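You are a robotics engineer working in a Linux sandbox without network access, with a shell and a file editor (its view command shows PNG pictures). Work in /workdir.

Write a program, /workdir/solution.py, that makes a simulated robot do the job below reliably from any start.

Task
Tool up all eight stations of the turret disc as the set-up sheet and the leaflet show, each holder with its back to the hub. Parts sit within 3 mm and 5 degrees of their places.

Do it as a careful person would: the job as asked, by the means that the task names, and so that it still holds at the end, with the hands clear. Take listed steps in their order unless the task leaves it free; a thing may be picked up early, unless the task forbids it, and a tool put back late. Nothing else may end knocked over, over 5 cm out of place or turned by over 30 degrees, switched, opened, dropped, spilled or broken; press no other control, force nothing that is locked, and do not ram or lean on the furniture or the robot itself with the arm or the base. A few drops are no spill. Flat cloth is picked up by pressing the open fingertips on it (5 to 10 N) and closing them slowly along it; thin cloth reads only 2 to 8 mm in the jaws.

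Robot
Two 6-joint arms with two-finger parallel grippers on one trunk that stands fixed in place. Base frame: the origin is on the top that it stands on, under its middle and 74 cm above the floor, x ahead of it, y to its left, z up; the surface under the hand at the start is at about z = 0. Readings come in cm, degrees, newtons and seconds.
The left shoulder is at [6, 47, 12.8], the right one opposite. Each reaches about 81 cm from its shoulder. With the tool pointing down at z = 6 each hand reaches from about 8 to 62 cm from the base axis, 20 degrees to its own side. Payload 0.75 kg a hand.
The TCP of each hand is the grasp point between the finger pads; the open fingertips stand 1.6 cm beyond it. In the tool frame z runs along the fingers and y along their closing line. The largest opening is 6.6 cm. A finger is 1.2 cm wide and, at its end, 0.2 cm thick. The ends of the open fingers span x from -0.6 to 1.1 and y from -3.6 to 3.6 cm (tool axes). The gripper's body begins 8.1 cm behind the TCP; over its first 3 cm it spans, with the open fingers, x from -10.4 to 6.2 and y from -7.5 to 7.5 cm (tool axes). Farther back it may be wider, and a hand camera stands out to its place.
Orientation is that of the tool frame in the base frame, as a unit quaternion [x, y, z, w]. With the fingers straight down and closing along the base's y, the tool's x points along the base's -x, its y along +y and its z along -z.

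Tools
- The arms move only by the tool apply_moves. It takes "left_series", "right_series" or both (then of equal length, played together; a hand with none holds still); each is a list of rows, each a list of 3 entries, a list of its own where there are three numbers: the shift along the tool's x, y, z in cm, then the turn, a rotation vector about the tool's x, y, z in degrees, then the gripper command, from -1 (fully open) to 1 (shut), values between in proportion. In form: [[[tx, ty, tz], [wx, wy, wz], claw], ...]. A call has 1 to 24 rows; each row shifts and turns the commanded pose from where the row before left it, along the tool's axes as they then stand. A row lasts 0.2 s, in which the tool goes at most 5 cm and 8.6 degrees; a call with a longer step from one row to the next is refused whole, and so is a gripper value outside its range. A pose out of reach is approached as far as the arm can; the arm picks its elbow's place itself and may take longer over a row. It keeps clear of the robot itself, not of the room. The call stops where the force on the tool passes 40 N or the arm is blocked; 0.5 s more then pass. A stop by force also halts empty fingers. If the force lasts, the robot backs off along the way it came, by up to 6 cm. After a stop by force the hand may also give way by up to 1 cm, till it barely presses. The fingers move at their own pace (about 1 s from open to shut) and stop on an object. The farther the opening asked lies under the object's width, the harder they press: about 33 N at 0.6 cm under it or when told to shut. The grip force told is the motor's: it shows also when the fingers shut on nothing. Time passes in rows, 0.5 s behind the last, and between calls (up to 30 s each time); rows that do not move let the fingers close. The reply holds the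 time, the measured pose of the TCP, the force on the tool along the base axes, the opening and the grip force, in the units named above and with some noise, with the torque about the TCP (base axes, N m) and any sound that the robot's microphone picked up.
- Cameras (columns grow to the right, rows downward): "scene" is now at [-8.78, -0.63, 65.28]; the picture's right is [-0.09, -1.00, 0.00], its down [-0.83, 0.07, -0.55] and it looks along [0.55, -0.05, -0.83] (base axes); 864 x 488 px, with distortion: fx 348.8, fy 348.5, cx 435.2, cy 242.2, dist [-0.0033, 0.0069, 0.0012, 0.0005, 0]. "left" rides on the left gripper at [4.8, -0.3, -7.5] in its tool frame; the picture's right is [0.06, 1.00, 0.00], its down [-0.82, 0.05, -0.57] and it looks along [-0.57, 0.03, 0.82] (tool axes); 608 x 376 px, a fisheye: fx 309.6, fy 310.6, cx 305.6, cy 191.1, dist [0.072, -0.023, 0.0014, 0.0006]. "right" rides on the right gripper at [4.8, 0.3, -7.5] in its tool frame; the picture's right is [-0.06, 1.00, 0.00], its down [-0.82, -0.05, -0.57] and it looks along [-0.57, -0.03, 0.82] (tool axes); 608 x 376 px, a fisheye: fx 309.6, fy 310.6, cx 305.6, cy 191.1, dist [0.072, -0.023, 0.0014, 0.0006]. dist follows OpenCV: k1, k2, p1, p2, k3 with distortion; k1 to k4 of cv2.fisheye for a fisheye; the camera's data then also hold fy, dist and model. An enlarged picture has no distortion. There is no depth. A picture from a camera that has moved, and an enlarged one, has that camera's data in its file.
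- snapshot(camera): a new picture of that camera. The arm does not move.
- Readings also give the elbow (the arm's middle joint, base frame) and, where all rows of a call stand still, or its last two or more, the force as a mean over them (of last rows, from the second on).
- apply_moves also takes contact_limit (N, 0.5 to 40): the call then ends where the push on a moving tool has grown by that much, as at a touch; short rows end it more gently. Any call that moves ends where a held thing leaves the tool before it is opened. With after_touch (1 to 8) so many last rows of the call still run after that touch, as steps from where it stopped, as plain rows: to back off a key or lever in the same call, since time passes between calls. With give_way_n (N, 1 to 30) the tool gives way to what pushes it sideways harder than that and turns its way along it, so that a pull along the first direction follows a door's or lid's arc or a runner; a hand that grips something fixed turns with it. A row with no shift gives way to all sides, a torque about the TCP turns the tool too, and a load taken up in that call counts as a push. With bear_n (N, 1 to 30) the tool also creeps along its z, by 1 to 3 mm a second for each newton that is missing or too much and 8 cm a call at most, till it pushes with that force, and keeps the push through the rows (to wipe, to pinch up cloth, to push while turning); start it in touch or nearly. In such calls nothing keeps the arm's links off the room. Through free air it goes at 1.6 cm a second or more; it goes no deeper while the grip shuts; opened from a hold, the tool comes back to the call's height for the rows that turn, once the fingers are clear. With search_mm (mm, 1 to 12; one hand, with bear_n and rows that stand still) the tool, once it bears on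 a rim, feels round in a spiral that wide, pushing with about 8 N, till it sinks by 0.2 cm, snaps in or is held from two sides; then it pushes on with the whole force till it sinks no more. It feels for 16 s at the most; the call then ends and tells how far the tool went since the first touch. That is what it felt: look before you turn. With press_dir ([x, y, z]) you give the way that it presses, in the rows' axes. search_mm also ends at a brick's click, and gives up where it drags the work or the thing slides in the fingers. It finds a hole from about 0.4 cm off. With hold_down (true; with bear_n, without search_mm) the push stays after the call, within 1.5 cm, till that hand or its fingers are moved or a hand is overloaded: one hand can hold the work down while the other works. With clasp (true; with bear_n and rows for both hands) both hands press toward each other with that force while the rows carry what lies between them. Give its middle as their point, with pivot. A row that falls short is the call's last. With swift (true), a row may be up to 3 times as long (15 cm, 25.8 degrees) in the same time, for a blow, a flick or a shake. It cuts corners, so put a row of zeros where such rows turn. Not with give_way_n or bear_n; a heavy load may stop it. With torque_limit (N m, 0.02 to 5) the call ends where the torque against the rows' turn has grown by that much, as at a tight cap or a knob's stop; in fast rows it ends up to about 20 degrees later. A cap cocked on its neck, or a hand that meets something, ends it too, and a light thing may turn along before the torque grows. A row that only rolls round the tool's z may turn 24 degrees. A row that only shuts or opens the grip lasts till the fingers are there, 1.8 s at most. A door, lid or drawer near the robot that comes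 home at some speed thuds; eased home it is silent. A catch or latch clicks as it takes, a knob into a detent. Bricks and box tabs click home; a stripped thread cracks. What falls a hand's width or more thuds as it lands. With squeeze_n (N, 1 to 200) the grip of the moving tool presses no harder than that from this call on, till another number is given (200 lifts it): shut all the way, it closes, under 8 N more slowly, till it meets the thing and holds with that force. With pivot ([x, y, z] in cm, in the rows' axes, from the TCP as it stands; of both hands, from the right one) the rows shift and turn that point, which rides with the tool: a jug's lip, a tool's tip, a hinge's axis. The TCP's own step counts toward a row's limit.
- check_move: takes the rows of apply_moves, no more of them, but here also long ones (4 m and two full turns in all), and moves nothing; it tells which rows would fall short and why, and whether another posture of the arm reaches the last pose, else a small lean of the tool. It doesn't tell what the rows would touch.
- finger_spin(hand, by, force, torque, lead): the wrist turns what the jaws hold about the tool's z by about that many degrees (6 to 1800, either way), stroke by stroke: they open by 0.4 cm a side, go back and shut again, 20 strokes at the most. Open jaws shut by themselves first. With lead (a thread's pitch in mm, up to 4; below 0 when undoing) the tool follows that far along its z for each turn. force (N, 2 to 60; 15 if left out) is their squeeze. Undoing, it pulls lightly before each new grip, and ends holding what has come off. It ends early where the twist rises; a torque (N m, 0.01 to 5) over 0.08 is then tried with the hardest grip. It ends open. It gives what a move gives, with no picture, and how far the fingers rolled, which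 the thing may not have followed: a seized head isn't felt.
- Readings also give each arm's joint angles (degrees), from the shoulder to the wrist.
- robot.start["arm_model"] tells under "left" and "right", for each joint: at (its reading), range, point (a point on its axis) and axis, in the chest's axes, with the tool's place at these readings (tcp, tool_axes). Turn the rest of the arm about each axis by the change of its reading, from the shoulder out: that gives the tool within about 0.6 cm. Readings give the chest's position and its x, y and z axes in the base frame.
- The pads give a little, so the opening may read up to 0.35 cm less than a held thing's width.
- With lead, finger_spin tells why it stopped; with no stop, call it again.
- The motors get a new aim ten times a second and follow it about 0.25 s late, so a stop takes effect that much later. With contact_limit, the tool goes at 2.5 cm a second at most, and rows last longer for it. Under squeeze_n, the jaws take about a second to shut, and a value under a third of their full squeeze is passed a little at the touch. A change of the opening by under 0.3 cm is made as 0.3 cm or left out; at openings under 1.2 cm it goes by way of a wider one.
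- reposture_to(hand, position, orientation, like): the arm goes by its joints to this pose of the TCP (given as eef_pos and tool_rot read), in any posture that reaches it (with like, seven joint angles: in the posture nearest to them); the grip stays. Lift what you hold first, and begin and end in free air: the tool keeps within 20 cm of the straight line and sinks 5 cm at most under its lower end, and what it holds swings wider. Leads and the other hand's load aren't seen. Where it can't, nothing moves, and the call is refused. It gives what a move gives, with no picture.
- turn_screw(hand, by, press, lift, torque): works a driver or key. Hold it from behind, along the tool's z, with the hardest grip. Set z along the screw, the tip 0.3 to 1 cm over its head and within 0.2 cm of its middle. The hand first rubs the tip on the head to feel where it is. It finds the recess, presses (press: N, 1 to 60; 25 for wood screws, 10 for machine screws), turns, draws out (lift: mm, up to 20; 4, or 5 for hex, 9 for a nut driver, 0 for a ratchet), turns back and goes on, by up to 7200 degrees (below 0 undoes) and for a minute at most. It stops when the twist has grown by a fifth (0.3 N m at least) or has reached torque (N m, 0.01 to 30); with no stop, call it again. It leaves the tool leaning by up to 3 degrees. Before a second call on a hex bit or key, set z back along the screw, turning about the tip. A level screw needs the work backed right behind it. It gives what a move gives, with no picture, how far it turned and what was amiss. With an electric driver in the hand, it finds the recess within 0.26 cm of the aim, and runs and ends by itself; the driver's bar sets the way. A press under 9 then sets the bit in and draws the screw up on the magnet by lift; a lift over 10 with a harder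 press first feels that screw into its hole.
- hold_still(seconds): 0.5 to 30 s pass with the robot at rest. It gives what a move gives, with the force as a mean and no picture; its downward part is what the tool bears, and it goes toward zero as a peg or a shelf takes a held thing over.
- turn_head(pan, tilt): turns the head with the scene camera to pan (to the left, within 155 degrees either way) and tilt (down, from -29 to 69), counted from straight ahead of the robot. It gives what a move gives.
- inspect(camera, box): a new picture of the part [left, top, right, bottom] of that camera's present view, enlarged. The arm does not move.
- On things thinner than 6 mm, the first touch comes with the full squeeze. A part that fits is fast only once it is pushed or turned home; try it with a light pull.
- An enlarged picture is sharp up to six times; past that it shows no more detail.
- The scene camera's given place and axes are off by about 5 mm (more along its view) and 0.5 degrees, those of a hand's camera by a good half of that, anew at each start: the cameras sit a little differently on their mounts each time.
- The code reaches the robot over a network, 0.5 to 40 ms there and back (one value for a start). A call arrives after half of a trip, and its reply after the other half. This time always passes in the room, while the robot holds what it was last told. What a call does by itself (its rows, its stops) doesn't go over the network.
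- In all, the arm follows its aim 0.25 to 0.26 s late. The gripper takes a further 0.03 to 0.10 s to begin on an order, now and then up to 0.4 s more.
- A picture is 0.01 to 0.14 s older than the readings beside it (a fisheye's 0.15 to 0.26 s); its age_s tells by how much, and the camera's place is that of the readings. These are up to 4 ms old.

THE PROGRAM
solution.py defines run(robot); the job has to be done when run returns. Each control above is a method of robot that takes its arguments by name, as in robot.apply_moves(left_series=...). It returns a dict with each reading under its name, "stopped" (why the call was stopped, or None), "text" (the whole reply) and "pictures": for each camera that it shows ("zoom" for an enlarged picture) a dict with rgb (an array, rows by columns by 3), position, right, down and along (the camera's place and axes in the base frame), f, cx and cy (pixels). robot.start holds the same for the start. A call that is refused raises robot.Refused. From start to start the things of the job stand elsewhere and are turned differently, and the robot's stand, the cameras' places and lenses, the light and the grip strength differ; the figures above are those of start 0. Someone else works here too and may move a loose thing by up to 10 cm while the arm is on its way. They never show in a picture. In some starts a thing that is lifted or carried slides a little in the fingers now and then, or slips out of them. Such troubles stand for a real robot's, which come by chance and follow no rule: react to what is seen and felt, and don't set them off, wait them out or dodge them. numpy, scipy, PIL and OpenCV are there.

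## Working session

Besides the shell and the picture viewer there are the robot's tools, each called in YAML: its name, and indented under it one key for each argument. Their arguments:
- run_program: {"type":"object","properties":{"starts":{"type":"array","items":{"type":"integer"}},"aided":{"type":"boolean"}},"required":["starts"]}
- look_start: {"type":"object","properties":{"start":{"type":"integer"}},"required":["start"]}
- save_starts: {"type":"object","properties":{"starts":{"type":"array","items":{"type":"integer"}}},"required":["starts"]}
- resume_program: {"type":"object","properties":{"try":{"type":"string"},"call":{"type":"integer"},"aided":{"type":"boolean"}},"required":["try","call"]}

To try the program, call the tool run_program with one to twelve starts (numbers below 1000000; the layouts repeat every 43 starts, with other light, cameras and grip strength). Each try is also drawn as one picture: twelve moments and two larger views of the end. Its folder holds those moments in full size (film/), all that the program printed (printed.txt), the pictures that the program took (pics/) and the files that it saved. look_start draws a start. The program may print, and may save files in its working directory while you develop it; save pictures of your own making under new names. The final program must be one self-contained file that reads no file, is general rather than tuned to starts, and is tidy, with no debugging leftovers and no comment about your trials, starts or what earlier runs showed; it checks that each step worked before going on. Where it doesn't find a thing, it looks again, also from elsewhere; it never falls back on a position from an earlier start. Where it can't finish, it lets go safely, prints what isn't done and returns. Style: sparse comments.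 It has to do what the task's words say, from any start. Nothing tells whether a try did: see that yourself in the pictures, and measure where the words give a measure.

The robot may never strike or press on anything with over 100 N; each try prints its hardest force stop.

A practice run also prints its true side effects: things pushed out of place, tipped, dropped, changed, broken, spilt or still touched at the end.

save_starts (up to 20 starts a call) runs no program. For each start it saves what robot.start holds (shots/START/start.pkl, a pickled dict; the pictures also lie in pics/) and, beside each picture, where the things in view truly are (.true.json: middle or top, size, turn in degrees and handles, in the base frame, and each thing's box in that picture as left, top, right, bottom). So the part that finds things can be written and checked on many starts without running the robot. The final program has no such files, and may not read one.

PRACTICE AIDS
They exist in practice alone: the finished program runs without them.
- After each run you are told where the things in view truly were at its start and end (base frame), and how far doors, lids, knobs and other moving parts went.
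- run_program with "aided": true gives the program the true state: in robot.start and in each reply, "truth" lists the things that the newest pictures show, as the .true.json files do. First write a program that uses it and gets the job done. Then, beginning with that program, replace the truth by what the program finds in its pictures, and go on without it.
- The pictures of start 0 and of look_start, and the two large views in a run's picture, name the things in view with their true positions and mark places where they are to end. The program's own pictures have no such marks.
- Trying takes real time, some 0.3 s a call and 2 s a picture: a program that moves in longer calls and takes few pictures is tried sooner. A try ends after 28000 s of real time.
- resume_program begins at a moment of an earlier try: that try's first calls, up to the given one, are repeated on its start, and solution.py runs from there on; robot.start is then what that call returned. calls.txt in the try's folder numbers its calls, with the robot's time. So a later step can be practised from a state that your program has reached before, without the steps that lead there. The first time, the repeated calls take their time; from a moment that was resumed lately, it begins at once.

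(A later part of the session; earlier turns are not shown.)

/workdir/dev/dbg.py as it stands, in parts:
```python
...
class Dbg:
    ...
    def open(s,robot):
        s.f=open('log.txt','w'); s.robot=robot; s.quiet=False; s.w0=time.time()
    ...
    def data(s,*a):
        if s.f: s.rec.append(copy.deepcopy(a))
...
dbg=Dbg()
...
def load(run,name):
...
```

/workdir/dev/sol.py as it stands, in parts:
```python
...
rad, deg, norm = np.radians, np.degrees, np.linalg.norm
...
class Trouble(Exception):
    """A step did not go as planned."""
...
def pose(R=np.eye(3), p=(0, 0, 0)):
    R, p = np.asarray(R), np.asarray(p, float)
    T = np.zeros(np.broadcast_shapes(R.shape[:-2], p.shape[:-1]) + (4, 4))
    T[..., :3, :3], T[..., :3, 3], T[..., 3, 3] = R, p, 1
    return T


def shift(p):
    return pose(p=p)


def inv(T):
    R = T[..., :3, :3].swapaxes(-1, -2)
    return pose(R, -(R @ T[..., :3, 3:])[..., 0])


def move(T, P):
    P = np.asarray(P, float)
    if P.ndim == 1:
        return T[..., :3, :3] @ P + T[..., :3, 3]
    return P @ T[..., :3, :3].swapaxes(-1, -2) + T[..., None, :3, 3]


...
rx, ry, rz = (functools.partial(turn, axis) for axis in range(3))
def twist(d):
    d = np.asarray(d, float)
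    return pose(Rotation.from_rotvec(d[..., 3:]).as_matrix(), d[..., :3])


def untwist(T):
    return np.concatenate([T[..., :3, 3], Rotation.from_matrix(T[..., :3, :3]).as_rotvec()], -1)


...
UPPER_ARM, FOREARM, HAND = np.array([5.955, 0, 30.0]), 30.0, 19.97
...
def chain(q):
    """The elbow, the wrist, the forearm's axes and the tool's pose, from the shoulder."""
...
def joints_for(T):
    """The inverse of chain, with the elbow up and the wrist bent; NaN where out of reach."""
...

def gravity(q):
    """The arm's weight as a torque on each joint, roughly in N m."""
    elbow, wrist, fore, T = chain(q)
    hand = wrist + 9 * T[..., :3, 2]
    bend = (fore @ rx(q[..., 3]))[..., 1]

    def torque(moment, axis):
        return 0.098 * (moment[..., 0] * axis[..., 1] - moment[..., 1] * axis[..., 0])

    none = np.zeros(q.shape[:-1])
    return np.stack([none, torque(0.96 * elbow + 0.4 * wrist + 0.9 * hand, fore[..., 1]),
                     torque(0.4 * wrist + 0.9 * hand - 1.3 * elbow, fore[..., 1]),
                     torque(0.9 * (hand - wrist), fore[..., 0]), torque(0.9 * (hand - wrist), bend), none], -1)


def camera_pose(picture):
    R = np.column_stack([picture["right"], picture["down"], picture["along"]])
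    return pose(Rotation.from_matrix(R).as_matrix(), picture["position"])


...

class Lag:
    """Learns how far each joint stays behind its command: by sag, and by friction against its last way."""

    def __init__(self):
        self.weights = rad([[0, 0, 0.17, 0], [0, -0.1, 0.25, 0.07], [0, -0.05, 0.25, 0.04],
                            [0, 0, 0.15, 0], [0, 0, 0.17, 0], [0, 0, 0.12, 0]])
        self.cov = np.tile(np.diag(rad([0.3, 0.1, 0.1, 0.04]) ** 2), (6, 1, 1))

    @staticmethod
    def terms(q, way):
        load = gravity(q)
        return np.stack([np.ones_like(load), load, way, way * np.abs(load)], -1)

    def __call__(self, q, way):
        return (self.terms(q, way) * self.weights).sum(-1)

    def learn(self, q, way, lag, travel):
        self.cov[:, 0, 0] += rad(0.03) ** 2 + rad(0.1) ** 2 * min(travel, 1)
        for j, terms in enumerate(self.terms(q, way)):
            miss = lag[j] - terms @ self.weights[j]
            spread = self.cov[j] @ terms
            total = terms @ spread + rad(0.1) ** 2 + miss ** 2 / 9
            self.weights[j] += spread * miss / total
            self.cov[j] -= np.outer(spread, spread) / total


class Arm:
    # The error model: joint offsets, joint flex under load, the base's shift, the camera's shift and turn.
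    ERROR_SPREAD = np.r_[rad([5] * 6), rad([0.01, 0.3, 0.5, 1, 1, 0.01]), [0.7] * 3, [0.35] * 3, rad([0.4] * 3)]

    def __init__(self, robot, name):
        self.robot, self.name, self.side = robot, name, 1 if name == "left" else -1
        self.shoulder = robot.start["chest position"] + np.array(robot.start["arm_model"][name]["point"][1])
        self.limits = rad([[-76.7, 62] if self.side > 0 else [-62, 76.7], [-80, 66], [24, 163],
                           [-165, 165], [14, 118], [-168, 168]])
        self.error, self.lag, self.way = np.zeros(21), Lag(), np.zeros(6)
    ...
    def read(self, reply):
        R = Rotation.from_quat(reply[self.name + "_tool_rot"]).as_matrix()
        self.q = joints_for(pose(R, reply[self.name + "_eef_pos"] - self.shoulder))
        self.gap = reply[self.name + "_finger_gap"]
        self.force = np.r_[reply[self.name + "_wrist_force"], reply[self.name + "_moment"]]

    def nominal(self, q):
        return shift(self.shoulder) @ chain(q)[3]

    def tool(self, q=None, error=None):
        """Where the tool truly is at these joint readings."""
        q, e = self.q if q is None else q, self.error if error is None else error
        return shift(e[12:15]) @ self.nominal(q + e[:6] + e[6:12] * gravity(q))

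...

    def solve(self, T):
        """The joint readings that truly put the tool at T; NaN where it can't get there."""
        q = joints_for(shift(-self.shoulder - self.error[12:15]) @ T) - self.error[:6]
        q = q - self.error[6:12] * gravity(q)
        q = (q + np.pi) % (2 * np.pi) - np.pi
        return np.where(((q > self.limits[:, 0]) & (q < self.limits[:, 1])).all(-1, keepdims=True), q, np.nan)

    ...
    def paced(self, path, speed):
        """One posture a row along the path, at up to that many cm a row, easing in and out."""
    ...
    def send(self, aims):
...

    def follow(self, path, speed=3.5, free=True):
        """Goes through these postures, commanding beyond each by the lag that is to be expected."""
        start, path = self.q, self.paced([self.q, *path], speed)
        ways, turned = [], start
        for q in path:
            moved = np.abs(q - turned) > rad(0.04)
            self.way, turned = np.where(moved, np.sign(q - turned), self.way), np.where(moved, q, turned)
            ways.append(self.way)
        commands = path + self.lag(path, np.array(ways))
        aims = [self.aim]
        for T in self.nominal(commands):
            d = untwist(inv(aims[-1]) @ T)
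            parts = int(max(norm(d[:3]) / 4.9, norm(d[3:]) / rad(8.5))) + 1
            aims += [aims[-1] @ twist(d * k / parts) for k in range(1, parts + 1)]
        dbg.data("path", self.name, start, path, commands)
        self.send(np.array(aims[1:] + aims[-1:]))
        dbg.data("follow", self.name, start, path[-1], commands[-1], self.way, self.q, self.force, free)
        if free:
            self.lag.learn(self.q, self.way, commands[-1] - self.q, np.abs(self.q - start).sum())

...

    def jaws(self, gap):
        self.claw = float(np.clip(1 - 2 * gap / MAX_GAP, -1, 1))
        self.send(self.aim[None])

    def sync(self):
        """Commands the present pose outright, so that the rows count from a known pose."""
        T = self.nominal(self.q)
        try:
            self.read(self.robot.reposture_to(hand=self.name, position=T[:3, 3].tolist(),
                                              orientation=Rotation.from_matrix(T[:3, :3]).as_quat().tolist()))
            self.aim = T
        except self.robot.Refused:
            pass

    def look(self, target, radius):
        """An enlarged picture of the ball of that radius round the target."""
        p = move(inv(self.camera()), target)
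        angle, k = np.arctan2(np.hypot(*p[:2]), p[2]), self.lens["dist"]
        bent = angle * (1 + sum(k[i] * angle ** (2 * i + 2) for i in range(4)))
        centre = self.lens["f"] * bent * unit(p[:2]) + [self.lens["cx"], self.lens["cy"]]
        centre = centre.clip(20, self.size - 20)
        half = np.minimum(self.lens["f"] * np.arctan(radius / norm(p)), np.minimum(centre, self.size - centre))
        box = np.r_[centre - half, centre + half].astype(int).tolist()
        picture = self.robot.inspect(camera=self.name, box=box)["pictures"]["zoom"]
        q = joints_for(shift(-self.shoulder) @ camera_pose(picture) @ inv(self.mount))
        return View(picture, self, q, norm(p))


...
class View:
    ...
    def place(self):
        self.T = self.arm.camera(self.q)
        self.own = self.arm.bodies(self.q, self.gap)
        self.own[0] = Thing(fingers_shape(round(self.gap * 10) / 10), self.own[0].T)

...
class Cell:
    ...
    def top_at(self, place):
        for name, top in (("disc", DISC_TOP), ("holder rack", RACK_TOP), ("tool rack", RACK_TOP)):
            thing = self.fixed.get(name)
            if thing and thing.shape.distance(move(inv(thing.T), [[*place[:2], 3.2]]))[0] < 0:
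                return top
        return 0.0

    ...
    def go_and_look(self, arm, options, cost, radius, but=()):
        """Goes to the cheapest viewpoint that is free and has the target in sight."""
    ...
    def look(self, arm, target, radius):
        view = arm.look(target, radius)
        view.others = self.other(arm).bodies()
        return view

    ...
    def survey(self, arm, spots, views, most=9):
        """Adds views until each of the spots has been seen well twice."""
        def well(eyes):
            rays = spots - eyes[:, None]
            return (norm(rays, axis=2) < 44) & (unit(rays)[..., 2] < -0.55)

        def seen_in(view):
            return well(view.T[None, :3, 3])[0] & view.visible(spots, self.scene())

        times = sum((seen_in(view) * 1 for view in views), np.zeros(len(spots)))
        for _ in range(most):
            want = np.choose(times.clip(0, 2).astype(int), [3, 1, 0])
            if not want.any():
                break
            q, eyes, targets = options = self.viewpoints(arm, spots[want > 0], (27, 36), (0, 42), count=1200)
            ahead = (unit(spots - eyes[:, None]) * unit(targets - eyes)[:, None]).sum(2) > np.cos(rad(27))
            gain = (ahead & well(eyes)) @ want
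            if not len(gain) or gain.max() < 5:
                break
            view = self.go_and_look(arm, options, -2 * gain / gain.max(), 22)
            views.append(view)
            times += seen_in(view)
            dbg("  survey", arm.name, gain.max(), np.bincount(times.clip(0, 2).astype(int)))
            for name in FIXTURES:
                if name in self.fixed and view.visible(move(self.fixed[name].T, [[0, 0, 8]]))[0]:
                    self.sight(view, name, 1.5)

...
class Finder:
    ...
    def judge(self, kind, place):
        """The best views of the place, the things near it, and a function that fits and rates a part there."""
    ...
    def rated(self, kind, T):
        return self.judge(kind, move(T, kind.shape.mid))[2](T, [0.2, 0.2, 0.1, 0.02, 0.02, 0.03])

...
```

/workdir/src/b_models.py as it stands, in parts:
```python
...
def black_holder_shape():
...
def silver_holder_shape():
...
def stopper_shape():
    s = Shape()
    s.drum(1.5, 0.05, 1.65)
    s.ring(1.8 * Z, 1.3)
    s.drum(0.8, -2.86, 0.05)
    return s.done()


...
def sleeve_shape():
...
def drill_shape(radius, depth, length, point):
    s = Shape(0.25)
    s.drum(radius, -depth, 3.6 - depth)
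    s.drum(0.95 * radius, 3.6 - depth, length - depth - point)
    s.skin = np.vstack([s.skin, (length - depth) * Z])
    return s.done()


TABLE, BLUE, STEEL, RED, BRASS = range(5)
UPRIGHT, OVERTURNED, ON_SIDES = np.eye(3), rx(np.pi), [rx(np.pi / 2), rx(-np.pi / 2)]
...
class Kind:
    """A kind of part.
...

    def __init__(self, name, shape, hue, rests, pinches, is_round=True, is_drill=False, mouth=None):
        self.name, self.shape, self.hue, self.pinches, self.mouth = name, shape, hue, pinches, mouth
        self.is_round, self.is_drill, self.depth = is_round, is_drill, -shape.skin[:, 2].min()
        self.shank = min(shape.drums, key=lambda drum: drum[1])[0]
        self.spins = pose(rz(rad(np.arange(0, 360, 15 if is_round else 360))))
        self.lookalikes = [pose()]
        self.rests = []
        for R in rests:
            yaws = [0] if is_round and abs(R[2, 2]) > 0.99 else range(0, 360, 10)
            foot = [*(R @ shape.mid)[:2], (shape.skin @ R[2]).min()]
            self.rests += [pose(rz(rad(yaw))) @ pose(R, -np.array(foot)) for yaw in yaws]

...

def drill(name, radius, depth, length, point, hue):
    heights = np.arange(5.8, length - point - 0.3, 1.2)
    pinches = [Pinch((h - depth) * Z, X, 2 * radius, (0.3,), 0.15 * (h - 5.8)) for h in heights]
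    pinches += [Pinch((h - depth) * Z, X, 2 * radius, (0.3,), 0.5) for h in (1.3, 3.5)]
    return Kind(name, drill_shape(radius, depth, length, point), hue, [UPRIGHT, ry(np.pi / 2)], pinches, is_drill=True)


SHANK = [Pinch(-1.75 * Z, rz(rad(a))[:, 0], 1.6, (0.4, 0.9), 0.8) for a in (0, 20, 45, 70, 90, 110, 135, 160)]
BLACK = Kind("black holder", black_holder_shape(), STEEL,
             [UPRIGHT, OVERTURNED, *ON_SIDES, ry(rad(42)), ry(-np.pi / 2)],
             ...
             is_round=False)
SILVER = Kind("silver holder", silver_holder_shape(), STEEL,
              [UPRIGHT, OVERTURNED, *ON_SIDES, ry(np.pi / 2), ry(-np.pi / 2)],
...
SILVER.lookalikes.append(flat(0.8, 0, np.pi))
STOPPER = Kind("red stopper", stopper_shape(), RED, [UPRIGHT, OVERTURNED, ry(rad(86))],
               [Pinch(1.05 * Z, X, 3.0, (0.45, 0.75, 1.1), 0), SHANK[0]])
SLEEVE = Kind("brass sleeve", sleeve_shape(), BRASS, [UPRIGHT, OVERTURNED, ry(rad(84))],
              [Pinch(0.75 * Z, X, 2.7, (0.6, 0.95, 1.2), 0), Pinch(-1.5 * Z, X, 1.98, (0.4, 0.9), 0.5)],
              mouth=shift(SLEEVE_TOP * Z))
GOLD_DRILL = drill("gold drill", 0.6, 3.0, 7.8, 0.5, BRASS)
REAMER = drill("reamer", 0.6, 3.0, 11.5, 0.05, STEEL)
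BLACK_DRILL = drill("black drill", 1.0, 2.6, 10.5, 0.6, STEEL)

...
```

```bash
cd /workdir; cat src/g_planner.py src/h_job.py src/z_run.py
```

```text
# ---------------------------------------------------------------- choosing grasps

APPROACH, LIFT = 4.5, 4.6
HOVER = 1.5  # of a shank's end over its hole
WIDE, NARROW = 1.7, 0.9  # by how much the jaws open beyond the part
TIGHT = 0.25  # the least room for a hand at a part
PASSING_COST, PARKING_COST, NO_PLAN = 3.0, 4.0, 100.0

# A part at T in the arm's grip, which is that one of its kind's grasps; the hand comes or goes with that opening.
Hold = collections.namedtuple("Hold", "cost arm number grip width T opening")
Meeting = collections.namedtuple("Meeting", "q hold")
# From the first hold the part goes to the meeting, if there is one, or else into one of the goal's places.
Plan = collections.namedtuple("Plan", "cost first meeting goal")


def strain(arm, q):
    """The cost of postures: near a limit, a stretched elbow or a straight wrist; infinite where NaN."""
    spare = np.minimum(q - arm.limits[:, 0], arm.limits[:, 1] - q).min(-1)
    cost = (((rad(55) - q[..., 2]).clip(0) / rad(25)) ** 2 + ((rad(32) - q[..., 4]).clip(0) / rad(20)) ** 2
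            + ((rad(5) - spare).clip(0) / rad(4)) ** 2)
    for failed in arm.failed:
        cost = cost + 4 * (np.abs(q - failed).max(-1) < rad(6))
    return np.where(spare > rad(0.7), cost, np.inf)


def access(arm, poses, grasps, things, way_out, spares):
    """The cost of each grasp on a part at each of the poses, from free air and back; and the opening to use."""
    tools = poses[:, None] @ grasps.grips
    lean = np.arccos(-tools[..., 2, 2].clip(-1, 1))
    costs, openings = np.full(lean.shape, np.inf), np.zeros(lean.shape)
    i, j = np.nonzero(lean < rad(80))
    tools, widths = tools[i, j], grasps.widths[j]
    q, back, out = (arm.solve(T) for T in (tools, tools @ shift(-APPROACH * Z), shift(way_out) @ tools))
    sight = np.arccos(unit(tools[:, :3, :3] @ arm.mount[:3, 3])[:, 2])
    cost = (grasps.costs[j] + strain(arm, q) + 0.3 * (strain(arm, back) + strain(arm, out))
            + 0.5 * (lean[i, j] / rad(45)) ** 2 + 0.3 * (sight / rad(60)) ** 2)
    smooth = np.isfinite(cost) & (np.maximum(np.abs(back - q), np.abs(out - q)).max(-1) < 0.6)
    for width, spare in itertools.product(set(widths), spares):
        k = np.nonzero(smooth & (widths == width) & (costs[i, j] > cost + 0.6))[0]
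        room = np.full(len(k), FAR)
        for goal, share, gap in ((q, 0, width + spare), (back, 0.4, width + spare), (back, 1, width + spare),
                                 (out, 0.4, width), (out, 1, width)):
            if len(k):
                room = np.minimum(room, arm.clearance(q[k] + share * (goal - q)[k], things, gap))
                k, room = k[room > TIGHT], room[room > TIGHT]
        total = cost[k] + 2.5 * (0.9 - room).clip(0) + 0.7 * (spares[0] - spare)
        better = total < costs[i[k], j[k]]
        k = k[better]
        costs[i[k], j[k]], openings[i[k], j[k]] = total[better], width + spare
    return costs, openings


class Goal:
    """Places into which a part may be put, and what each grasp costs there. station: None for the racks' holes."""

    def __init__(self, cell, part, places, station=None):
        self.cell, self.part, self.station = cell, part, station
        self.poses = (np.reshape(places, (-1, 1, 4, 4)) @ part.kind.spins).reshape(-1, 4, 4)
        self.costs = {arm: self.access(arm, self.poses, part.kind.grasps) for arm in cell.arms}
        self.onward = np.zeros(len(self.poses))

    def access(self, arm, poses, grasps):
        return access(arm, shift(0.25 * Z) @ poses, grasps, self.cell.obstacles(arm, [self.part], alone=True),
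                      (self.part.kind.depth + HOVER) * Z, (NARROW,))[0]

    def as_held(self, arm, poses):
        return self.access(arm, poses, Grasps(arm.grip[None], np.array([arm.width]), np.zeros(1)))[:, 0]

    def to_go(self):
        return {arm: (costs + self.onward[:, None]).min(0, initial=np.inf) for arm, costs in self.costs.items()}

    def best_for(self, arm):
        """The cost and the pose of the best place for the part as that arm holds it."""
        costs = self.as_held(arm, self.poses) + self.onward
        return (costs.min(), self.poses[costs.argmin()]) if len(costs) else (np.inf, None)

    def leading_to(self, goal):
        """Counts these places as stops on the way to the other goal."""
        to_go, spins = goal.to_go(), len(self.part.kind.spins)
        onward = np.min([(costs + to_go[arm]).min(1) for arm, costs in self.costs.items()], 0)
        self.onward = PARKING_COST + onward.reshape(-1, spins).min(1).repeat(spins)
        return self


class Planner:
    def __init__(self, cell):
        self.cell = cell

    def way_out(self, part):
        """Straight up, unless something hangs over the part."""
        things = self.cell.scene([part])
        ways = [Z] + [unit(Z + slope * rz(rad(a))[:, 0]) for slope in (0.5, 1.2, 3) for a in range(0, 360, 30)]
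        poses = shift(np.array(ways)[:, None] * np.linspace(0, LIFT, 8)[:, None]) @ part.T
        room = np.min([clearance(part.shape, poses.reshape(-1, 4, 4), t.shape, t.T) for t in things], 0).reshape(-1, 8)
        if room[0, 0] < -0.7:
            return LIFT * Z
        margin = (room[:, 1:].min(1) - min(0.25, room[0, 0] - 0.1)).clip(None, 0)
        return LIFT * ways[margin.argmax()]

    def picks(self, part):
        """The holds that can be had on the part, the cheapest first."""
        if part.arm:
            return [Hold(0, part.arm, None, part.arm.grip, part.arm.width, None, None)]
        grasps, poses, way_out, holds = part.kind.grasps, part.T @ part.kind.spins, self.way_out(part), []
        for arm in self.cell.arms:
            things = self.cell.obstacles(arm, [part], alone=True)
            costs, openings = access(arm, poses, grasps, things, way_out, (WIDE, NARROW))
            holds += [Hold(costs[i, j], arm, j, grasps.grips[j], grasps.widths[j], poses[i], openings[i, j])
                      for j, i in enumerate(costs.argmin(0)) if costs[i, j] < np.inf]
        return sorted(holds, key=lambda hold: hold.cost)

    def parking(self, part):
        """The racks' free holes that take the part."""
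        others = [p for p in self.cell.parts if p is not part and p.T is not None and not p.arm]
        yaws = range(0, 360, 360 if part.kind.is_round else 30)
        places = np.array([pose(rz(rad(yaw)), hole) for hole in self.cell.holes(part.kind) for yaw in yaws])
        room = np.min([clearance(part.shape, places, p.shape, p.T) for p in others], 0)
        return Goal(self.cell, part, places[room > 0.8])

    @staticmethod
    def partners(kind, grip, width, wanted):
        """The wanted grasps that another hand can take beside this one: their numbers, grips and room."""
        found = []
        for other in set(kind.grasps.widths[wanted]):
            numbers = np.nonzero(wanted & (kind.grasps.widths == other))[0]
            grips = (kind.spins[::2, None] @ kind.grasps.grips[numbers]).reshape(-1, 4, 4)
            numbers = np.tile(numbers, len(kind.spins[::2]))
            room = np.where(grips[:, :3, 2] @ grip[:3, 2] < 0.5, FAR, 0)
            for coming, going, spare, own_spare in ((0, 0, 1.2, 0), (0, 0, 0, NARROW), (2, 0, 1.2, 0), (0, 2, 0, NARROW)):
                ok = room > 0.35
                room[ok] = np.minimum(room[ok], clearance(gripper_shape(other + spare), grips[ok] @ shift(-coming * Z),
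                                                          gripper_shape(width + own_spare), grip @ shift(-going * Z)))
            found += [entry for entry in zip(numbers, grips, room) if entry[2] > 0.35]
        return found

    @functools.lru_cache(None)
    def meeting_places(self, arm):
        rng, count = self.cell.rng, 12000
        places = rng.uniform([12, -16, 11], [38, 16, 26], (count, 3))
        tools = pose(Rotation.from_quat(rng.normal(size=(count, 4))).as_matrix(), places)
        q = arm.solve(tools)
        over_disc = (15 - norm(places[:, :2] - self.cell.fixed["disc"].T[:2, 3], axis=1)).clip(0, 5)
        cost = strain(arm, q) + 0.06 * (places[:, 2] - 11) + 0.08 * over_disc
        q, cost = q[cost < 2], cost[cost < 2]
        free = arm.clearance(q, self.cell.obstacles(arm, alone=True), 4.0) > ROOM
        return q[free], cost[free]

    def meeting(self, kind, hold, number, grip):
        """Where the hold's arm can offer the part so that the other one takes it with that grip."""
        giver, taker, width = hold.arm, self.cell.other(hold.arm), kind.grasps.widths[number]
        q, cost = self.meeting_places(giver)
        parts = giver.tool(q) @ inv(hold.grip)
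        at, back = taker.solve(parts @ grip), taker.solve(parts @ grip @ shift(-APPROACH * Z))
        cost = cost + strain(taker, at) + 0.3 * strain(taker, back)
        cost = np.where(np.abs(at - back).max(1) < 0.5, cost, np.inf)
        for i in np.argsort(cost)[:12]:
            if cost[i] > 4:
                break
            away = giver.solve(giver.tool(q[i]) @ shift(-APPROACH * Z))
            if not np.abs(away - q[i]).max() < 0.5:
                continue
            rooms = (giver.clearance(np.array([q[i], away]), self.cell.obstacles(giver, alone=True), hold.width,
                                     (kind.shape, hold.grip)),
                     taker.clearance(np.array([at[i], back[i]]),
                                     self.cell.obstacles(taker, alone=True) + giver.bodies(q[i])[1:], width + 1.2))
            if np.min(rooms) > ROOM:
                return Meeting(q[i], Hold(cost[i], taker, number, grip, width, parts[i], width + 1.2))
        return None

    def by_passing(self, kind, holds, to_go, best):
        """The best plan, or a cheaper one whose second step passes the part to the other hand."""
        for hold in holds:
            rest = hold.cost + PASSING_COST + to_go[self.cell.other(hold.arm)]
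            options = [(rest[number] + 2 * max(0, 1 - room), number, grip) for number, grip, room
                       in self.partners(kind, hold.grip, hold.width, rest < best.cost - 0.6)]
            for cost, number, grip in sorted(options, key=lambda option: option[0])[:8]:
                meeting = self.meeting(kind, hold, number, grip) if cost < best.cost - 0.6 else None
                if meeting and cost + meeting.hold.cost < best.cost:
                    best = Plan(cost + meeting.hold.cost, hold, meeting, None)
        return best

    def by_passing_twice(self, kind, holds, to_go, best):
        before = {}
        for arm, costs in to_go.items():
            least = before[self.cell.other(arm)] = np.full(len(costs), np.inf)
            for last in np.argsort(costs)[:6]:
                cost = costs[last] + PASSING_COST + 1 + kind.grasps.costs
                for number, _, room in self.partners(kind, kind.grasps.grips[last], kind.grasps.widths[last], cost < least):
                    least[number] = min(least[number], cost[number] + 2 * max(0, 1 - room))
        return self.by_passing(kind, holds[:20], before, best)

    def toward(self, part, holds, goal, best):
        to_go = goal.to_go()
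        for hold in holds:
            cost = goal.best_for(hold.arm)[0] if part.arm else hold.cost + to_go[hold.arm][hold.number]
            if cost < best.cost:
                best = Plan(cost, hold, None, goal)
        return self.by_passing(part.kind, holds, to_go, best)

    def plan(self, part, holds, goal):
        """How to get the part from one of the holds to the goal: directly, from hand to hand, or by way of a rack."""
        best = self.toward(part, holds, goal, Plan(NO_PLAN, None, None, None))
        if holds and best.cost > 3 * PASSING_COST:
            best = self.by_passing_twice(part.kind, holds, goal.to_go(), best)
        if holds and best.cost > 3 * PARKING_COST and goal.station:
            best = self.toward(part, holds, self.parking(part).leading_to(goal), best)
        return best

    def choose(self, parts, seats):
        """The part and the station to deal with first, in the cheapest allotment of the parts to the seats."""
        holds = {part: self.picks(part) for part in parts}
        goals = {number: Goal(self.cell, parts[0], seat, number) for number, seat in seats.items()}
        costs = {(part, number): self.plan(part, holds[part], goals[number]).cost for part in parts for number in seats}
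        dbg("  costs", list(seats), [[round(float(costs[p, n]), 1) for n in seats] for p in parts])
        pairs = min((list(zip(parts, numbers)) for numbers in itertools.permutations(seats, len(parts))),
                    key=lambda pairs: sum(map(costs.get, pairs)))
        return min(pairs, key=lambda pair: (not pair[0].arm, costs[pair]))


# ---------------------------------------------------------------- handling the parts

def turned(T, point, axis, degrees):
    return [shift(point) @ twist([0, 0, 0, *rad(angle) * axis]) @ shift(-point) @ T for angle in degrees]


class Hands:
    """Picks parts up, passes them on and puts them into holes, each time by a close look."""

    def __init__(self, cell):
        self.cell = cell

    def go(self, arm, T):
        q = arm.solve(T)
        if np.isnan(q[0]) or not self.cell.travel(arm, q):
            arm.failed.append(q)
            raise Trouble(f"the {arm.name} arm finds no way")

    def see_loose(self, arm, part, T):
        """The pose of a part that should be at about T, as this arm sees it."""
        kind, centre = part.kind, move(T, part.shape.mid)
        view = self.cell.look(arm, centre, part.shape.radius + 1.5)
        guesses = [guess for alike in kind.lookalikes for guess in turned(T @ alike, centre, Z, (-8, 0, 8))]
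        spread = [0.4] * 3 + [0.1] * 3 if part.arm else [0.4, 0.4, 0.25, 0.04, 0.04, 0.1]
        fit = refit(view, kind.shape, T, guesses, grid(1.2, 1.2, 0.15), spread, self.cell.scene([part]))
        worth = Finder(self.cell, [view], [part]).rated(kind, fit.T).worth
        dbg("  see loose", round(fit.score, 2), fit.count, round(worth, 1), dbg.delta(T, fit.T), dbg.true_near(centre))
        dbg.draw("loose", view, (kind.shape, fit.T))
        return fit.T if fit.score > 0.22 and (worth > 2 or part.arm) else None

    def see_held(self, view, part):
        """Measures how the part sits in the fingers, where it can slide and turn about their closing line."""
        arm, tool = part.arm, part.arm.tool(view.q)
        T = tool @ inv(arm.grip)
        guesses = [guess for alike in part.kind.lookalikes
                   for guess in turned(T @ alike, tool[:3, 3], tool[:3, 1], range(-32, 33, 4))]
        fit = refit(view, part.shape, T, guesses, grid(1.2, 1.2, 0.15) @ tool[:3, [0, 2, 1]].T,
                    [0.3, 0.1, 0.3, 0.04, 0.12, 0.04], [], tool)
        dbg("  see held", round(fit.score, 2), fit.count, dbg.delta(inv(arm.grip), inv(tool) @ fit.T))
        dbg.draw("held", view, (part.shape, fit.T))
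        if fit.score > 0.2:
            arm.grip = inv(fit.T) @ tool
        part.T = tool @ inv(arm.grip)

    def check_load(self, part):
        arm = part.arm
        self.see_held(self.cell.look(arm, move(arm.tool() @ inv(arm.grip), part.shape.mid), part.shape.radius + 1.5), part)

    def see_place(self, view, goal, place, part):
        """The place as this view shows it, which takes out what is left of the arm's errors there."""
        things, frame = [t for t in self.cell.scene() if isinstance(t, Part)] + [part], shift(place[:3, 3])
        fixture = min((self.cell.fixed[name] for name in FIXTURES), key=lambda t: norm((t.T - place)[:2, 3]))
        fit = refit(view, fixture.shape, fixture.T, [fixture.T], grid(0.6, 0.6, 0.15), [0.25] * 3 + [0.012] * 3, things, frame)
        seen = fit.T @ inv(fixture.T) if fit.score > 0.25 else pose()
        dbg("  see place", round(fit.score, 2), fit.count, dbg.delta(place, seen @ place))
        dbg.draw("place", view, (fixture.shape, fit.T), (part.shape, part.T))
        for host in self.cell.stacks.get(goal.station, []):
            if host is not part:
                fit = Fit([view], host.shape, seen @ host.T, [0.1, 0.1, 0.08, 0.008, 0.008, 0.04],
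                          [t for t in things if t is not host], frame, (9, 6, 4, 3))
                dbg("  see host", round(fit.score, 2), fit.count, dbg.delta(seen @ place, fit.T @ inv(host.T) @ place))
                dbg.draw("host", view, (host.shape, fit.T), (part.shape, part.T))
                if fit.score > 0.25:
                    seen = shift(move(fit.T @ inv(host.T), place[:3, 3]) - move(seen, place[:3, 3])) @ seen
        return seen @ place

    def take(self, part, hold):
        """Closes the hold's hand on the part. False where it lies so differently that the plan is void."""
        arm, giver = hold.arm, part.arm
        planned = hold.T @ hold.grip
        self.go(arm, planned @ shift(-APPROACH * Z))
        arm.jaws(hold.opening)
        T = self.see_loose(arm, part, hold.T)
        if T is None and not giver:
            part.lose()
        if T is None:
            raise Trouble(f"the {part.kind.name} is not where it was")
        tool = T @ hold.grip
        off = untwist(inv(planned) @ tool)
        if not giver:
            part.T = T
        if norm(off[3:]) > rad(25 if giver else 9) or norm(off[:3]) > (2 if giver else 1):
            return False
        q = arm.solve(tool)
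        if np.isnan(q[0]) or not arm.allowed([q]):
            arm.failed.append(arm.solve(planned))
            return False
        arm.settle(tool @ shift(-2.8 * Z), 0 * Z, 0.15)
        arm.line(tool, free=False)
        arm.settle(tool, 0 * Z, 0.15, 2)
        d = untwist(inv(tool) @ arm.tool())
        arm.jaws(0)
        dbg("  grip", round(hold.width, 2), arm.gap, d[:3], deg(d[3:]), dbg.delta(tool, arm.tool()), arm.force)
        if not -0.55 < arm.gap - hold.width < 0.45:
            self.let_go(arm, hold.opening)
            raise Trouble(f"the {arm.name} hand missed the {part.kind.name}")
        arm.load, arm.grip, arm.width = part, hold.grip @ twist(d * [1, 0, 1, 0, 1, 0]), arm.gap
        part.arm = arm
        return True

    def let_go(self, arm, opening):
        arm.load = None
        arm.jaws(opening)
        arm.line(arm.tool() @ shift(-APPROACH * Z), 1.5, free=False)

    def pick(self, part, hold, way_out):
        arm = hold.arm
        self.cell.park(self.cell.other(arm))
        if self.take(part, hold):
            arm.line(shift(way_out) @ arm.tool(), free=False)
            self.check_load(part)

    def pass_on(self, part, meeting):
        giver, taker = part.arm, meeting.hold.arm
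        self.cell.park(taker)
        self.go(giver, giver.tool(meeting.q))
        giver.settle(giver.tool(meeting.q), 0 * Z, 0.3)
        self.check_load(part)
        off = untwist(inv(meeting.hold.T) @ part.T)
        if norm(off[:3]) < 0.8 and norm(off[3:]) < rad(10) and self.take(part, meeting.hold._replace(T=part.T)):
            self.let_go(giver, giver.width + NARROW)
            self.cell.park(giver)
            self.check_load(part)

    def put(self, part, goal):
        """Puts the part into the best of the goal's places. False where it has shifted too far in the fingers."""
        arm, depth = part.arm, part.kind.depth
        self.cell.park(self.cell.other(arm))
        place = goal.best_for(arm)[1]

        def tool_at(T, height):
            return shift(height * T[:3, 2]) @ T @ arm.grip

        def push_to(T, height):
            arm.line(tool_at(T, height), free=False)
            reached = inv(T) @ arm.tool() @ inv(arm.grip)
            dbg("  push", round(height, 2), move(reached, -depth * Z) + depth * Z, deg(untwist(reached)[3:]), arm.force)
            return reached[2, 3]

        self.go(arm, tool_at(place, depth + HOVER))
        for attempt in range(6):
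            for height in (0.7, 0.35):
                view = self.cell.look(arm, place[:3, 3] + 2 * Z, 9)
                self.see_held(view, part)
                if goal.as_held(arm, place[None])[0] == np.inf:
                    return False
                seen = self.see_place(view, goal, place, part)
                seen = shift(0.15 * (attempt > 1) * rz(1.6 * attempt)[:, 0]) @ seen
                arm.settle(tool_at(seen, depth + height), move(inv(arm.grip), -depth * Z), 0.06)
            for height in np.linspace(depth - 0.8, -0.6, 4):
                reached = push_to(seen, height)
                if reached > height + 0.5:
                    break
            if reached < 0.35:
                break
            arm.line(tool_at(seen, depth + HOVER), free=False)
        else:
            raise Trouble(f"the {part.kind.name} does not go into its hole")
        arm.relax()
        part.arm, part.T = None, place
        self.let_go(arm, arm.width + NARROW)
        view = self.cell.look(arm, place[:3, 3] + 2 * Z, 9)
        self.check_seat(view, part, goal, place)
        return True

    def check_seat(self, view, part, goal, place):
        seen = self.see_place(view, goal, place, part)
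        fit = refit(view, part.shape, seen, [seen], np.outer(np.arange(0, 3, 0.1), Z), [0.06, 0.06, 0.3, 0.015, 0.015, 0.1],
                    self.cell.scene([part]), seen)
        off = untwist(inv(seen) @ fit.T)
        dbg("  seat", round(fit.score, 2), fit.count, off[:3], deg(off[3:]), dbg.true_near(part.centre))
        dbg.draw("seat", view, (part.shape, fit.T))
        if goal.station:
            part.station = goal.station
            self.cell.stacks[goal.station].append(part)


# ---------------------------------------------------------------- the job

class Job:
    def __init__(self, robot):
        self.cell = Cell(robot)
        self.planner, self.hands = Planner(self.cell), Hands(self.cell)

    def find(self, views, centre, spans):
        lost = [part for part in self.cell.parts if part.T is None]
        for match in Finder(self.cell, views).parts([part.kind for part in lost], centre, spans):
            part = min((p for p in lost if p.kind is match.kind and p.T is None),
                       key=lambda p: norm(p.last_seen - match.T[:3, 3]))
            part.T = match.T
            dbg("found", match.kind.name, round(match.worth), describe(match.kind, match.T))

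    def search(self, centre, spans):
        """Takes new views of that part of the table and looks for the lost parts in them."""
        cell, views = self.cell, []
        spots = cell.table_spots()
        spots = spots[(np.abs(spots - centre)[:, :2] <= spans).all(1)]
        cell.unknown = [Thing(block(-spans[0], spans[0], -spans[1], spans[1], 0, 8), shift(centre * [1, 1, 0]))]
        try:
            for arm in cell.arms:
                own = spots[spots[:, 1] * arm.side >= 0] if abs(centre[1]) < 8 else spots[:len(spots) * (centre[1] * arm.side > 0)]
                if len(own):
                    cell.park(cell.other(arm))
                    arm.jaws(1.0)
                    cell.survey(arm, own, views)
        finally:
            cell.unknown = []
        self.find(views, centre, spans)

    def find_lost(self):
        for part in self.cell.parts:
            if part.T is None and part.last_seen.any():
                self.search(part.last_seen, (14, 14))
        if any(part.T is None for part in self.cell.parts):
            self.search(*self.cell.table_area())

    def next_step(self):
        for kind, numbers in STEPS:
            empty = [n for n in numbers if not any(part.kind is kind for part in self.cell.stacks[n])]
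            if empty:
                return kind, empty
        return None

    def deliver(self, kind, numbers):
        parts = [part for part in self.cell.parts if part.kind is kind and not part.station and part.T is not None]
        if not parts:
            raise Trouble(f"no {kind.name} was found")
        part, number = self.planner.choose(parts, {number: self.cell.seat(number) for number in numbers})
        goal = Goal(self.cell, part, self.cell.seat(number), number)
        for _ in range(10):
            plan = self.planner.plan(part, self.planner.picks(part), goal)
            dbg("PLAN", kind.name, number, describe(kind, part.T), dbg.plan(plan))
            if plan.first is None:
                raise Trouble(f"there is no way to bring the {kind.name} to station {number}")
            if not part.arm:
                self.hands.pick(part, plan.first, self.planner.way_out(part))
            elif plan.meeting:
                self.hands.pass_on(part, plan.meeting)
            else:
                self.hands.put(part, plan.goal)
            if part.station:
                return
        raise Trouble(f"the {kind.name} did not get to station {number}")

    def recover(self):
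        for arm in self.cell.arms:
            part = arm.load
            arm.send(arm.aim[None].repeat(3, 0))
            if part and arm.gap < min(arm.width - 0.6, 0.6):
                part.T, part.arm, arm.load = arm.tool() @ inv(arm.grip), None, None
                part.lose()
            elif part:
                arm.width = arm.gap
                self.hands.check_load(part)

    def run(self):
        self.find(self.cell.set_up(), *self.cell.table_area())
        dbg.dump("setup", self.cell)
        troubles = 0
        while self.next_step() and troubles < 8:
            try:
                if not any(arm.load for arm in self.cell.arms):
                    self.find_lost()
                self.deliver(*self.next_step())
            except Trouble as trouble:
                dbg("TROUBLE", trouble)
                troubles += 1
                self.recover()
        for arm in self.cell.arms:
            self.cell.park(arm)
        print("left:", self.next_step() and self.next_step()[0].name, "troubles", troubles)


def run(robot):
    cv2.setNumThreads(1)
    Job(robot).run()
```

```bash
cd /workdir; cp -r src tmp/src_before_glide; python3 - <<'EOF'
import re
def sub(path, old, new, count=1):
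    s=open(path).read(); assert s.count(old)>=1, (path, old[:60]); assert count!=1 or s.count(old)==1,(path,old[:60],s.count(old))
    open(path,'w').write(s.replace(old,new))
def between(path, a, b, new):
    s=open(path).read(); i=s.index(a); j=s.index(b,i); open(path,'w').write(s[:i]+new+s[j:])
A='src/c_arm.py'
between(A,'def gravity(q):','def camera_pose','''def gravity(q, at_elbow=9.4, at_wrist=3.9, at_hand=8.8, reach=9):
    """The torque on each joint, in N m, of these weights in N: by default, roughly the arm's own."""
    elbow, wrist, fore, T = chain(q)
    upper = at_elbow * elbow + (at_wrist + at_hand) * elbow
    hand = at_hand * reach * T[..., :3, 2]
    lower = (at_wrist + at_hand) * (wrist - elbow) + hand
    moments = np.stack([0 * hand, upper + lower, lower, hand, hand, 0 * hand], -2)
    axes = np.stack([fore[..., 1]] * 3 + [fore[..., 0]] + [(fore @ rx(q[..., 3]))[..., 1]] * 2, -2)
    return (moments[..., 0] * axes[..., 1] - moments[..., 1] * axes[..., 0]) / 100


''')
sub(A,'upper = at_elbow * elbow + (at_wrist + at_hand) * elbow','upper = (at_elbow + at_wrist + at_hand) * elbow')
between(A,'class Lag:','class Arm:','''class Lag:
    """Learns how far each joint stays behind its command: by sag, by friction against its last way, by a burden."""

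    def __init__(self):
        self.weights = rad([[0, 0, 0.17, 0, 0], [0, -0.15, 0.33, 0.055, -0.24], [0, -0.12, 0.33, 0.03, -0.22],
                            [0, -0.35, 0.17, 0, -1.05], [0, -0.2, 0.2, 0, -0.8], [0, 0, 0.14, 0, 0]])
        self.cov = np.tile(np.diag(rad([0.3, 0.08, 0.1, 0.03, 0.04]) ** 2), (6, 1, 1))
        self.rest, self.rest_at = np.zeros(6), np.zeros(6)

    @staticmethod
    def terms(q, way, burden):
        own = gravity(q)
        return np.stack([np.ones_like(own), own, way, way * np.abs(own), gravity(q, 0, 0, burden, HAND)], -1)

    def local(self, q):
        """What the model left unexplained at the last stop; it holds only nearby."""
        return self.rest * np.exp(-np.abs(q - self.rest_at).sum(-1, keepdims=True) / 0.4)

    def __call__(self, q, way, burden):
        return (self.terms(q, way, burden) * self.weights).sum(-1) + self.local(q)

    def learn(self, q, way, burden, lag, travel):
        expected = self(q, way, burden)
        self.cov[:, 0, 0] += rad(0.02) ** 2 + rad(0.1) ** 2 * min(travel, 1)
        for j, terms in enumerate(self.terms(q, way, burden)):
            miss = lag[j] - terms @ self.weights[j]
            spread = self.cov[j] @ terms
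            total = terms @ spread + rad(0.12) ** 2 + miss ** 2 / 9
            self.weights[j] += spread * miss / total
            self.cov[j] -= np.outer(spread, spread) / total
        modelled = self(q, way, burden) - self.local(q)
        self.rest, self.rest_at = (0.2 * expected + 0.8 * lag - modelled).clip(-rad(0.5), rad(0.5)), q


''')
sub(A,'''        self.gap = reply[self.name + "_finger_gap"]
''','''        self.gap, self.angles = reply[self.name + "_finger_gap"], list(reply[self.name + "_joint angles"])
''')
between(A,'    def follow(self','    def jaws(','''    def follow(self, path, speed=3.5, free=True, lift=0.0):
        """Goes through these postures, commanding beyond each by the lag that is to be expected.

        free: nothing is touched on the way. lift: the tool is to pull up with so many newtons besides.
        """
        start, path = self.q, self.paced([self.q, *path], speed)
        ways, turned = [], start
        for q in path:
            moved = np.abs(q - turned) > rad([0.04, 0.04, 0.04, 0.1, 0.1, 0.15])
            self.way, turned = np.where(moved, np.sign(q - turned), self.way), np.where(moved, q, turned)
            ways.append(self.way)
        burden = lift + (self.load.kind.weight if self.load else 0)
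        commands = path + self.lag(path, np.array(ways), burden)
        aims = [self.aim]
        for T in self.nominal(commands):
            d = untwist(inv(aims[-1]) @ T)
            parts = int(max(norm(d[:3]) / 4.9, norm(d[3:]) / rad(8.5))) + 1
            aims += [aims[-1] @ twist(d * k / parts) for k in range(1, parts + 1)]
        self.send(np.array(aims[1:] + aims[-1:]))
        dbg.data("follow", self.name, start, path[-1], commands[-1], self.way, self.q, self.force, free, burden, dbg.n)
        if free:
            self.lag.learn(self.q, self.way, burden, commands[-1] - self.q, np.abs(self.q - start).sum())

    def line(self, T, speed=1.0, free=True, lift=0.0):
        A = self.tool()
        d = untwist(inv(A) @ T)
        q = self.solve(A @ twist(np.linspace(0, 1, int(norm(d[:3])) + 2)[1:, None] * d), slack=rad(0.6))
        if np.isnan(q[-1, 0]) or np.abs(q[-1] - self.q).max() > 1.5:
            dbg("   no line", self.name, deg(self.q).round(1), deg(joints_for(shift(-self.shoulder) @ T)).round(1), d)
            raise Trouble(f"the {self.name} arm can't go on in a straight line")
        self.follow(q[~np.isnan(q[:, 0])], speed, free, lift)

    def glide(self, T, way, distances, point=np.zeros(3)):
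        """Nears T along the way in short steps, each of which corrects the last. Returns the point's miss sideways."""
        for distance in distances:
            self.line(shift(-distance * way) @ T)
            dbg("   glide", distance, move(self.tool(), point) - move(T, point) + distance * way, deg(untwist(self.tool() @ inv(T))[3:]))
        return norm(np.cross(move(self.tool(), point) - move(T, point), way))

    def slide(self, T, way, most=15):
        """Slides the load along a hole to T, pushing with up to so many newtons where it sticks. Returns what is left."""
        push, left = 0, (T - self.tool())[:3, 3] @ way
        for _ in range(20):
            if left < 0.1 or push > most:
                break
            step = 0.25 if push else 0.7
            self.line(shift(-max(left - step, 0) * way) @ T, free=False, lift=push * way[2])
            left, before = (T - self.tool())[:3, 3] @ way, left
            dbg("   slide", push, (self.tool() - T)[:3, 3], deg(untwist(self.tool() @ inv(T))[3:]), self.force[:3])
            push = push + 5 if before - left < 0.2 else push if before - left < 0.5 else max(push - 5, 0)
        return left

    def relax(self):
        self.way = np.zeros(6)
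        self.follow([self.q], free=False)

''')
between(A,'    def sync(self','    def look(','''    def sync(self):
        """Commands the present pose outright, so that the rows count from a known pose."""
        self.way = np.zeros(6)
        T = self.nominal(self.q + self.lag(self.q, self.way, 0))
        try:
            self.read(self.robot.reposture_to(hand=self.name, position=T[:3, 3].tolist(), like=self.angles,
                                              orientation=Rotation.from_matrix(T[:3, :3]).as_quat().tolist()))
            self.aim = T
        except self.robot.Refused as refusal:
            dbg("   sync refused", refusal)
            pass

''')
sub(A,'''    def solve(self, T):''','''    def solve(self, T, slack=0.0):''')
sub(A,'''        return np.where(((q > self.limits[:, 0]) & (q < self.limits[:, 1])).all(-1, keepdims=True), q, np.nan)''',
'''        within = q.clip(*self.limits.T)
        return np.where((np.abs(q - within) <= slack).all(-1, keepdims=True), within, np.nan)''')
B='src/b_models.py'
sub(B,'def __init__(self, name, shape, hue, rests,','def __init__(self, name, shape, hue, weight, rests,')
sub(B,'''        self.name, self.shape, self.hue, self.pinches, self.mouth = name, shape, hue, pinches, mouth''','''        self.name, self.shape, self.hue, self.weight, self.pinches, self.mouth = name, shape, hue, weight, pinches, mouth''')
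sub(B,'def drill(name, radius, depth, length, point, hue):','def drill(name, radius, depth, length, point, hue, weight):')
sub(B,'''    return Kind(name, drill_shape(radius, depth, length, point), hue, [UPRIGHT, ry(np.pi / 2)], pinches, is_drill=True)''','''    shape = drill_shape(radius, depth, length, point)
    return Kind(name, shape, hue, weight, [UPRIGHT, ry(np.pi / 2)], pinches, is_drill=True)''')
sub(B,'black_holder_shape(), STEEL,','black_holder_shape(), STEEL, 4.3,')
sub(B,'silver_holder_shape(), STEEL,','silver_holder_shape(), STEEL, 4.0,')
sub(B,'stopper_shape(), RED,','stopper_shape(), RED, 0.5,')
sub(B,'sleeve_shape(), BRASS,','sleeve_shape(), BRASS, 0.9,')
sub(B,'7.8, 0.5, BRASS)','7.8, 0.5, BRASS, 0.7)'); sub(B,'11.5, 0.05, STEEL)','11.5, 0.05, STEEL, 1.0)'); sub(B,'10.5, 0.6, STEEL)','10.5, 0.6, STEEL, 2.4)')
sub('src/f_finder.py','''        return self.judge(kind, move(T, kind.shape.mid))[2](T, [0.2, 0.2, 0.1, 0.02, 0.02, 0.03])''','''        place = move(T, kind.shape.mid)
        place[2] = max(place[2], self.cell.top_at(place) + 1)
        return self.judge(kind, place)[2](T, [0.2, 0.2, 0.1, 0.02, 0.02, 0.03])''')
sub('src/e_cell.py','''            view = self.go_and_look(arm, options, -2 * gain / gain.max(), 22)
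''','''            try:
                view = self.go_and_look(arm, options, -2 * gain / gain.max(), 22)
            except Trouble:
                break
''')
EOF
cat > tmp/ed.py <<'EOF'
def sub(path, old, new, count=1):
    path='/workdir/src/'+path
    s=open(path).read(); assert s.count(old)>=1, (path, old[:60]); assert count!=1 or s.count(old)==1,(path,old[:60],s.count(old))
    open(path,'w').write(s.replace(old,new))
def between(path, a, b, new):
    path='/workdir/src/'+path
    s=open(path).read(); i=s.index(a); j=s.index(b,i) if b else len(s); open(path,'w').write(s[:i]+new+s[j:])
EOF
python3 build.py lib; cd dev; python3 - <<'EOF'
import sol,numpy as np,sys
src=open('/workdir/tmp/src_before_glide/c_arm.py').read()
ns=dict(vars(sol)); i=src.index('def gravity'); j=src.index('def camera_pose'); exec(src[i:j],ns)
q=np.radians([[10,-20,100,30,70,20],[40,20,60,-50,40,0]])
print(ns['gravity'](q)); print(sol.gravity(q)); print(sol.gravity(q[0],0,0,1,sol.HAND))
EOF
cat replay.py; grep -n 'straight\|station 8\| 8 at' ../runs/019_start30/log.txt | head
```

```text
[[ 0.    3.11  4.14 -0.37  0.36  0.  ]
 [ 0.    7.93  4.42  0.38  0.47  0.  ]]
[[ 0.    3.1   4.13 -0.37  0.36  0.  ]
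 [ 0.    7.91  4.41  0.38  0.47  0.  ]]
[ 0.    0.34  0.39 -0.09  0.09  0.  ]
from data import *
import pickle
def views(run,labels):
    run='../runs/'+run; cell,=load(run,'setup'); files=sorted(glob.glob(f'{run}/pics/*zoom.png'))
    for r in pickle.load(open(run+'/rec.pkl','rb')):
        if r[0]=='view' and r[1] in labels:
            _,label,index,name,q,gap,T,f,c,grain,Ts=r[:11]; arm=cell.arms[name=='right']; arm.gap=gap
            v=View(dict(rgb=cv2.imread(files[index-1])[:,:,::-1].copy(),f=f,cx=c[0],cy=c[1]),arm,q,10); v.grain=grain; v.index=index; v.label=label
            v.kinds=r[11] if len(r)>11 else None
            yield cell,v,Ts
def overlay(v,*items,size=400):
    k=size/v.size.max(); im=cv2.resize(v.rgb[:,:,::-1],None,fx=k,fy=k,interpolation=cv2.INTER_AREA)
    for (shape,T),c in zip(items,((0,255,0),(0,255,255),(255,0,255))):
        for p in v.edges(shape,T)[1]: cv2.circle(im,tuple(int(x) for x in ((p+.5)*k-.5).round()),1,c,-1)
    cv2.putText(im,str(v.index),(3,14),0,0.5,(0,255,255),1)
    return im
92:[ 144 c117 p34] found gold drill 8 at [ 25.2 -29.2   4.3], leaning 1, turned 0
249:[ 452 c356 p72] PLAN silver holder 8 at [40.2  4.8 12.3], leaning 31, turned 180 cost 1.3 left
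251:[ 456 c359 p73] PLAN silver holder 8 at [24.6 11.7 11.4], leaning 0, turned -45 cost 8.3 left > right w1.6 lean82 c0.2
254:[ 470 c367 p74] PLAN silver holder 8 at [16.1 -2.4 13.5], leaning 77, turned 151 cost 0.1 left
256:[ 475 c370 p75] PLAN silver holder 8 at [25.8 10.9 12.6], leaning 30, turned 136 cost 8.2 left > right w4.5 lean75 c0.2
259:[ 481 c373 p76] PLAN silver holder 8 at [15.8 -2.4 13.6], leaning 77, turned 151 cost 0.1 left
261:[ 486 c376 p77] PLAN silver holder 8 at [25.8 11.1 12.5], leaning 30, turned 136 cost 8.3 left > right w1.6 lean82 c0.2
264:[ 492 c379 p78] PLAN silver holder 8 at [15.9 -2.4 13.5], leaning 77, turned 150 cost 0.1 left
266:[ 498 c382 p79] PLAN silver holder 8 at [25.8 11.  12.4], leaning 30, turned 136 cost 8.3 left > right w1.6 lean83 c0.2
269:[ 504 c385 p80] PLAN silver holder 8 at [15.8 -2.5 13.4], leaning 77, turned 150 cost 0.1 left
```

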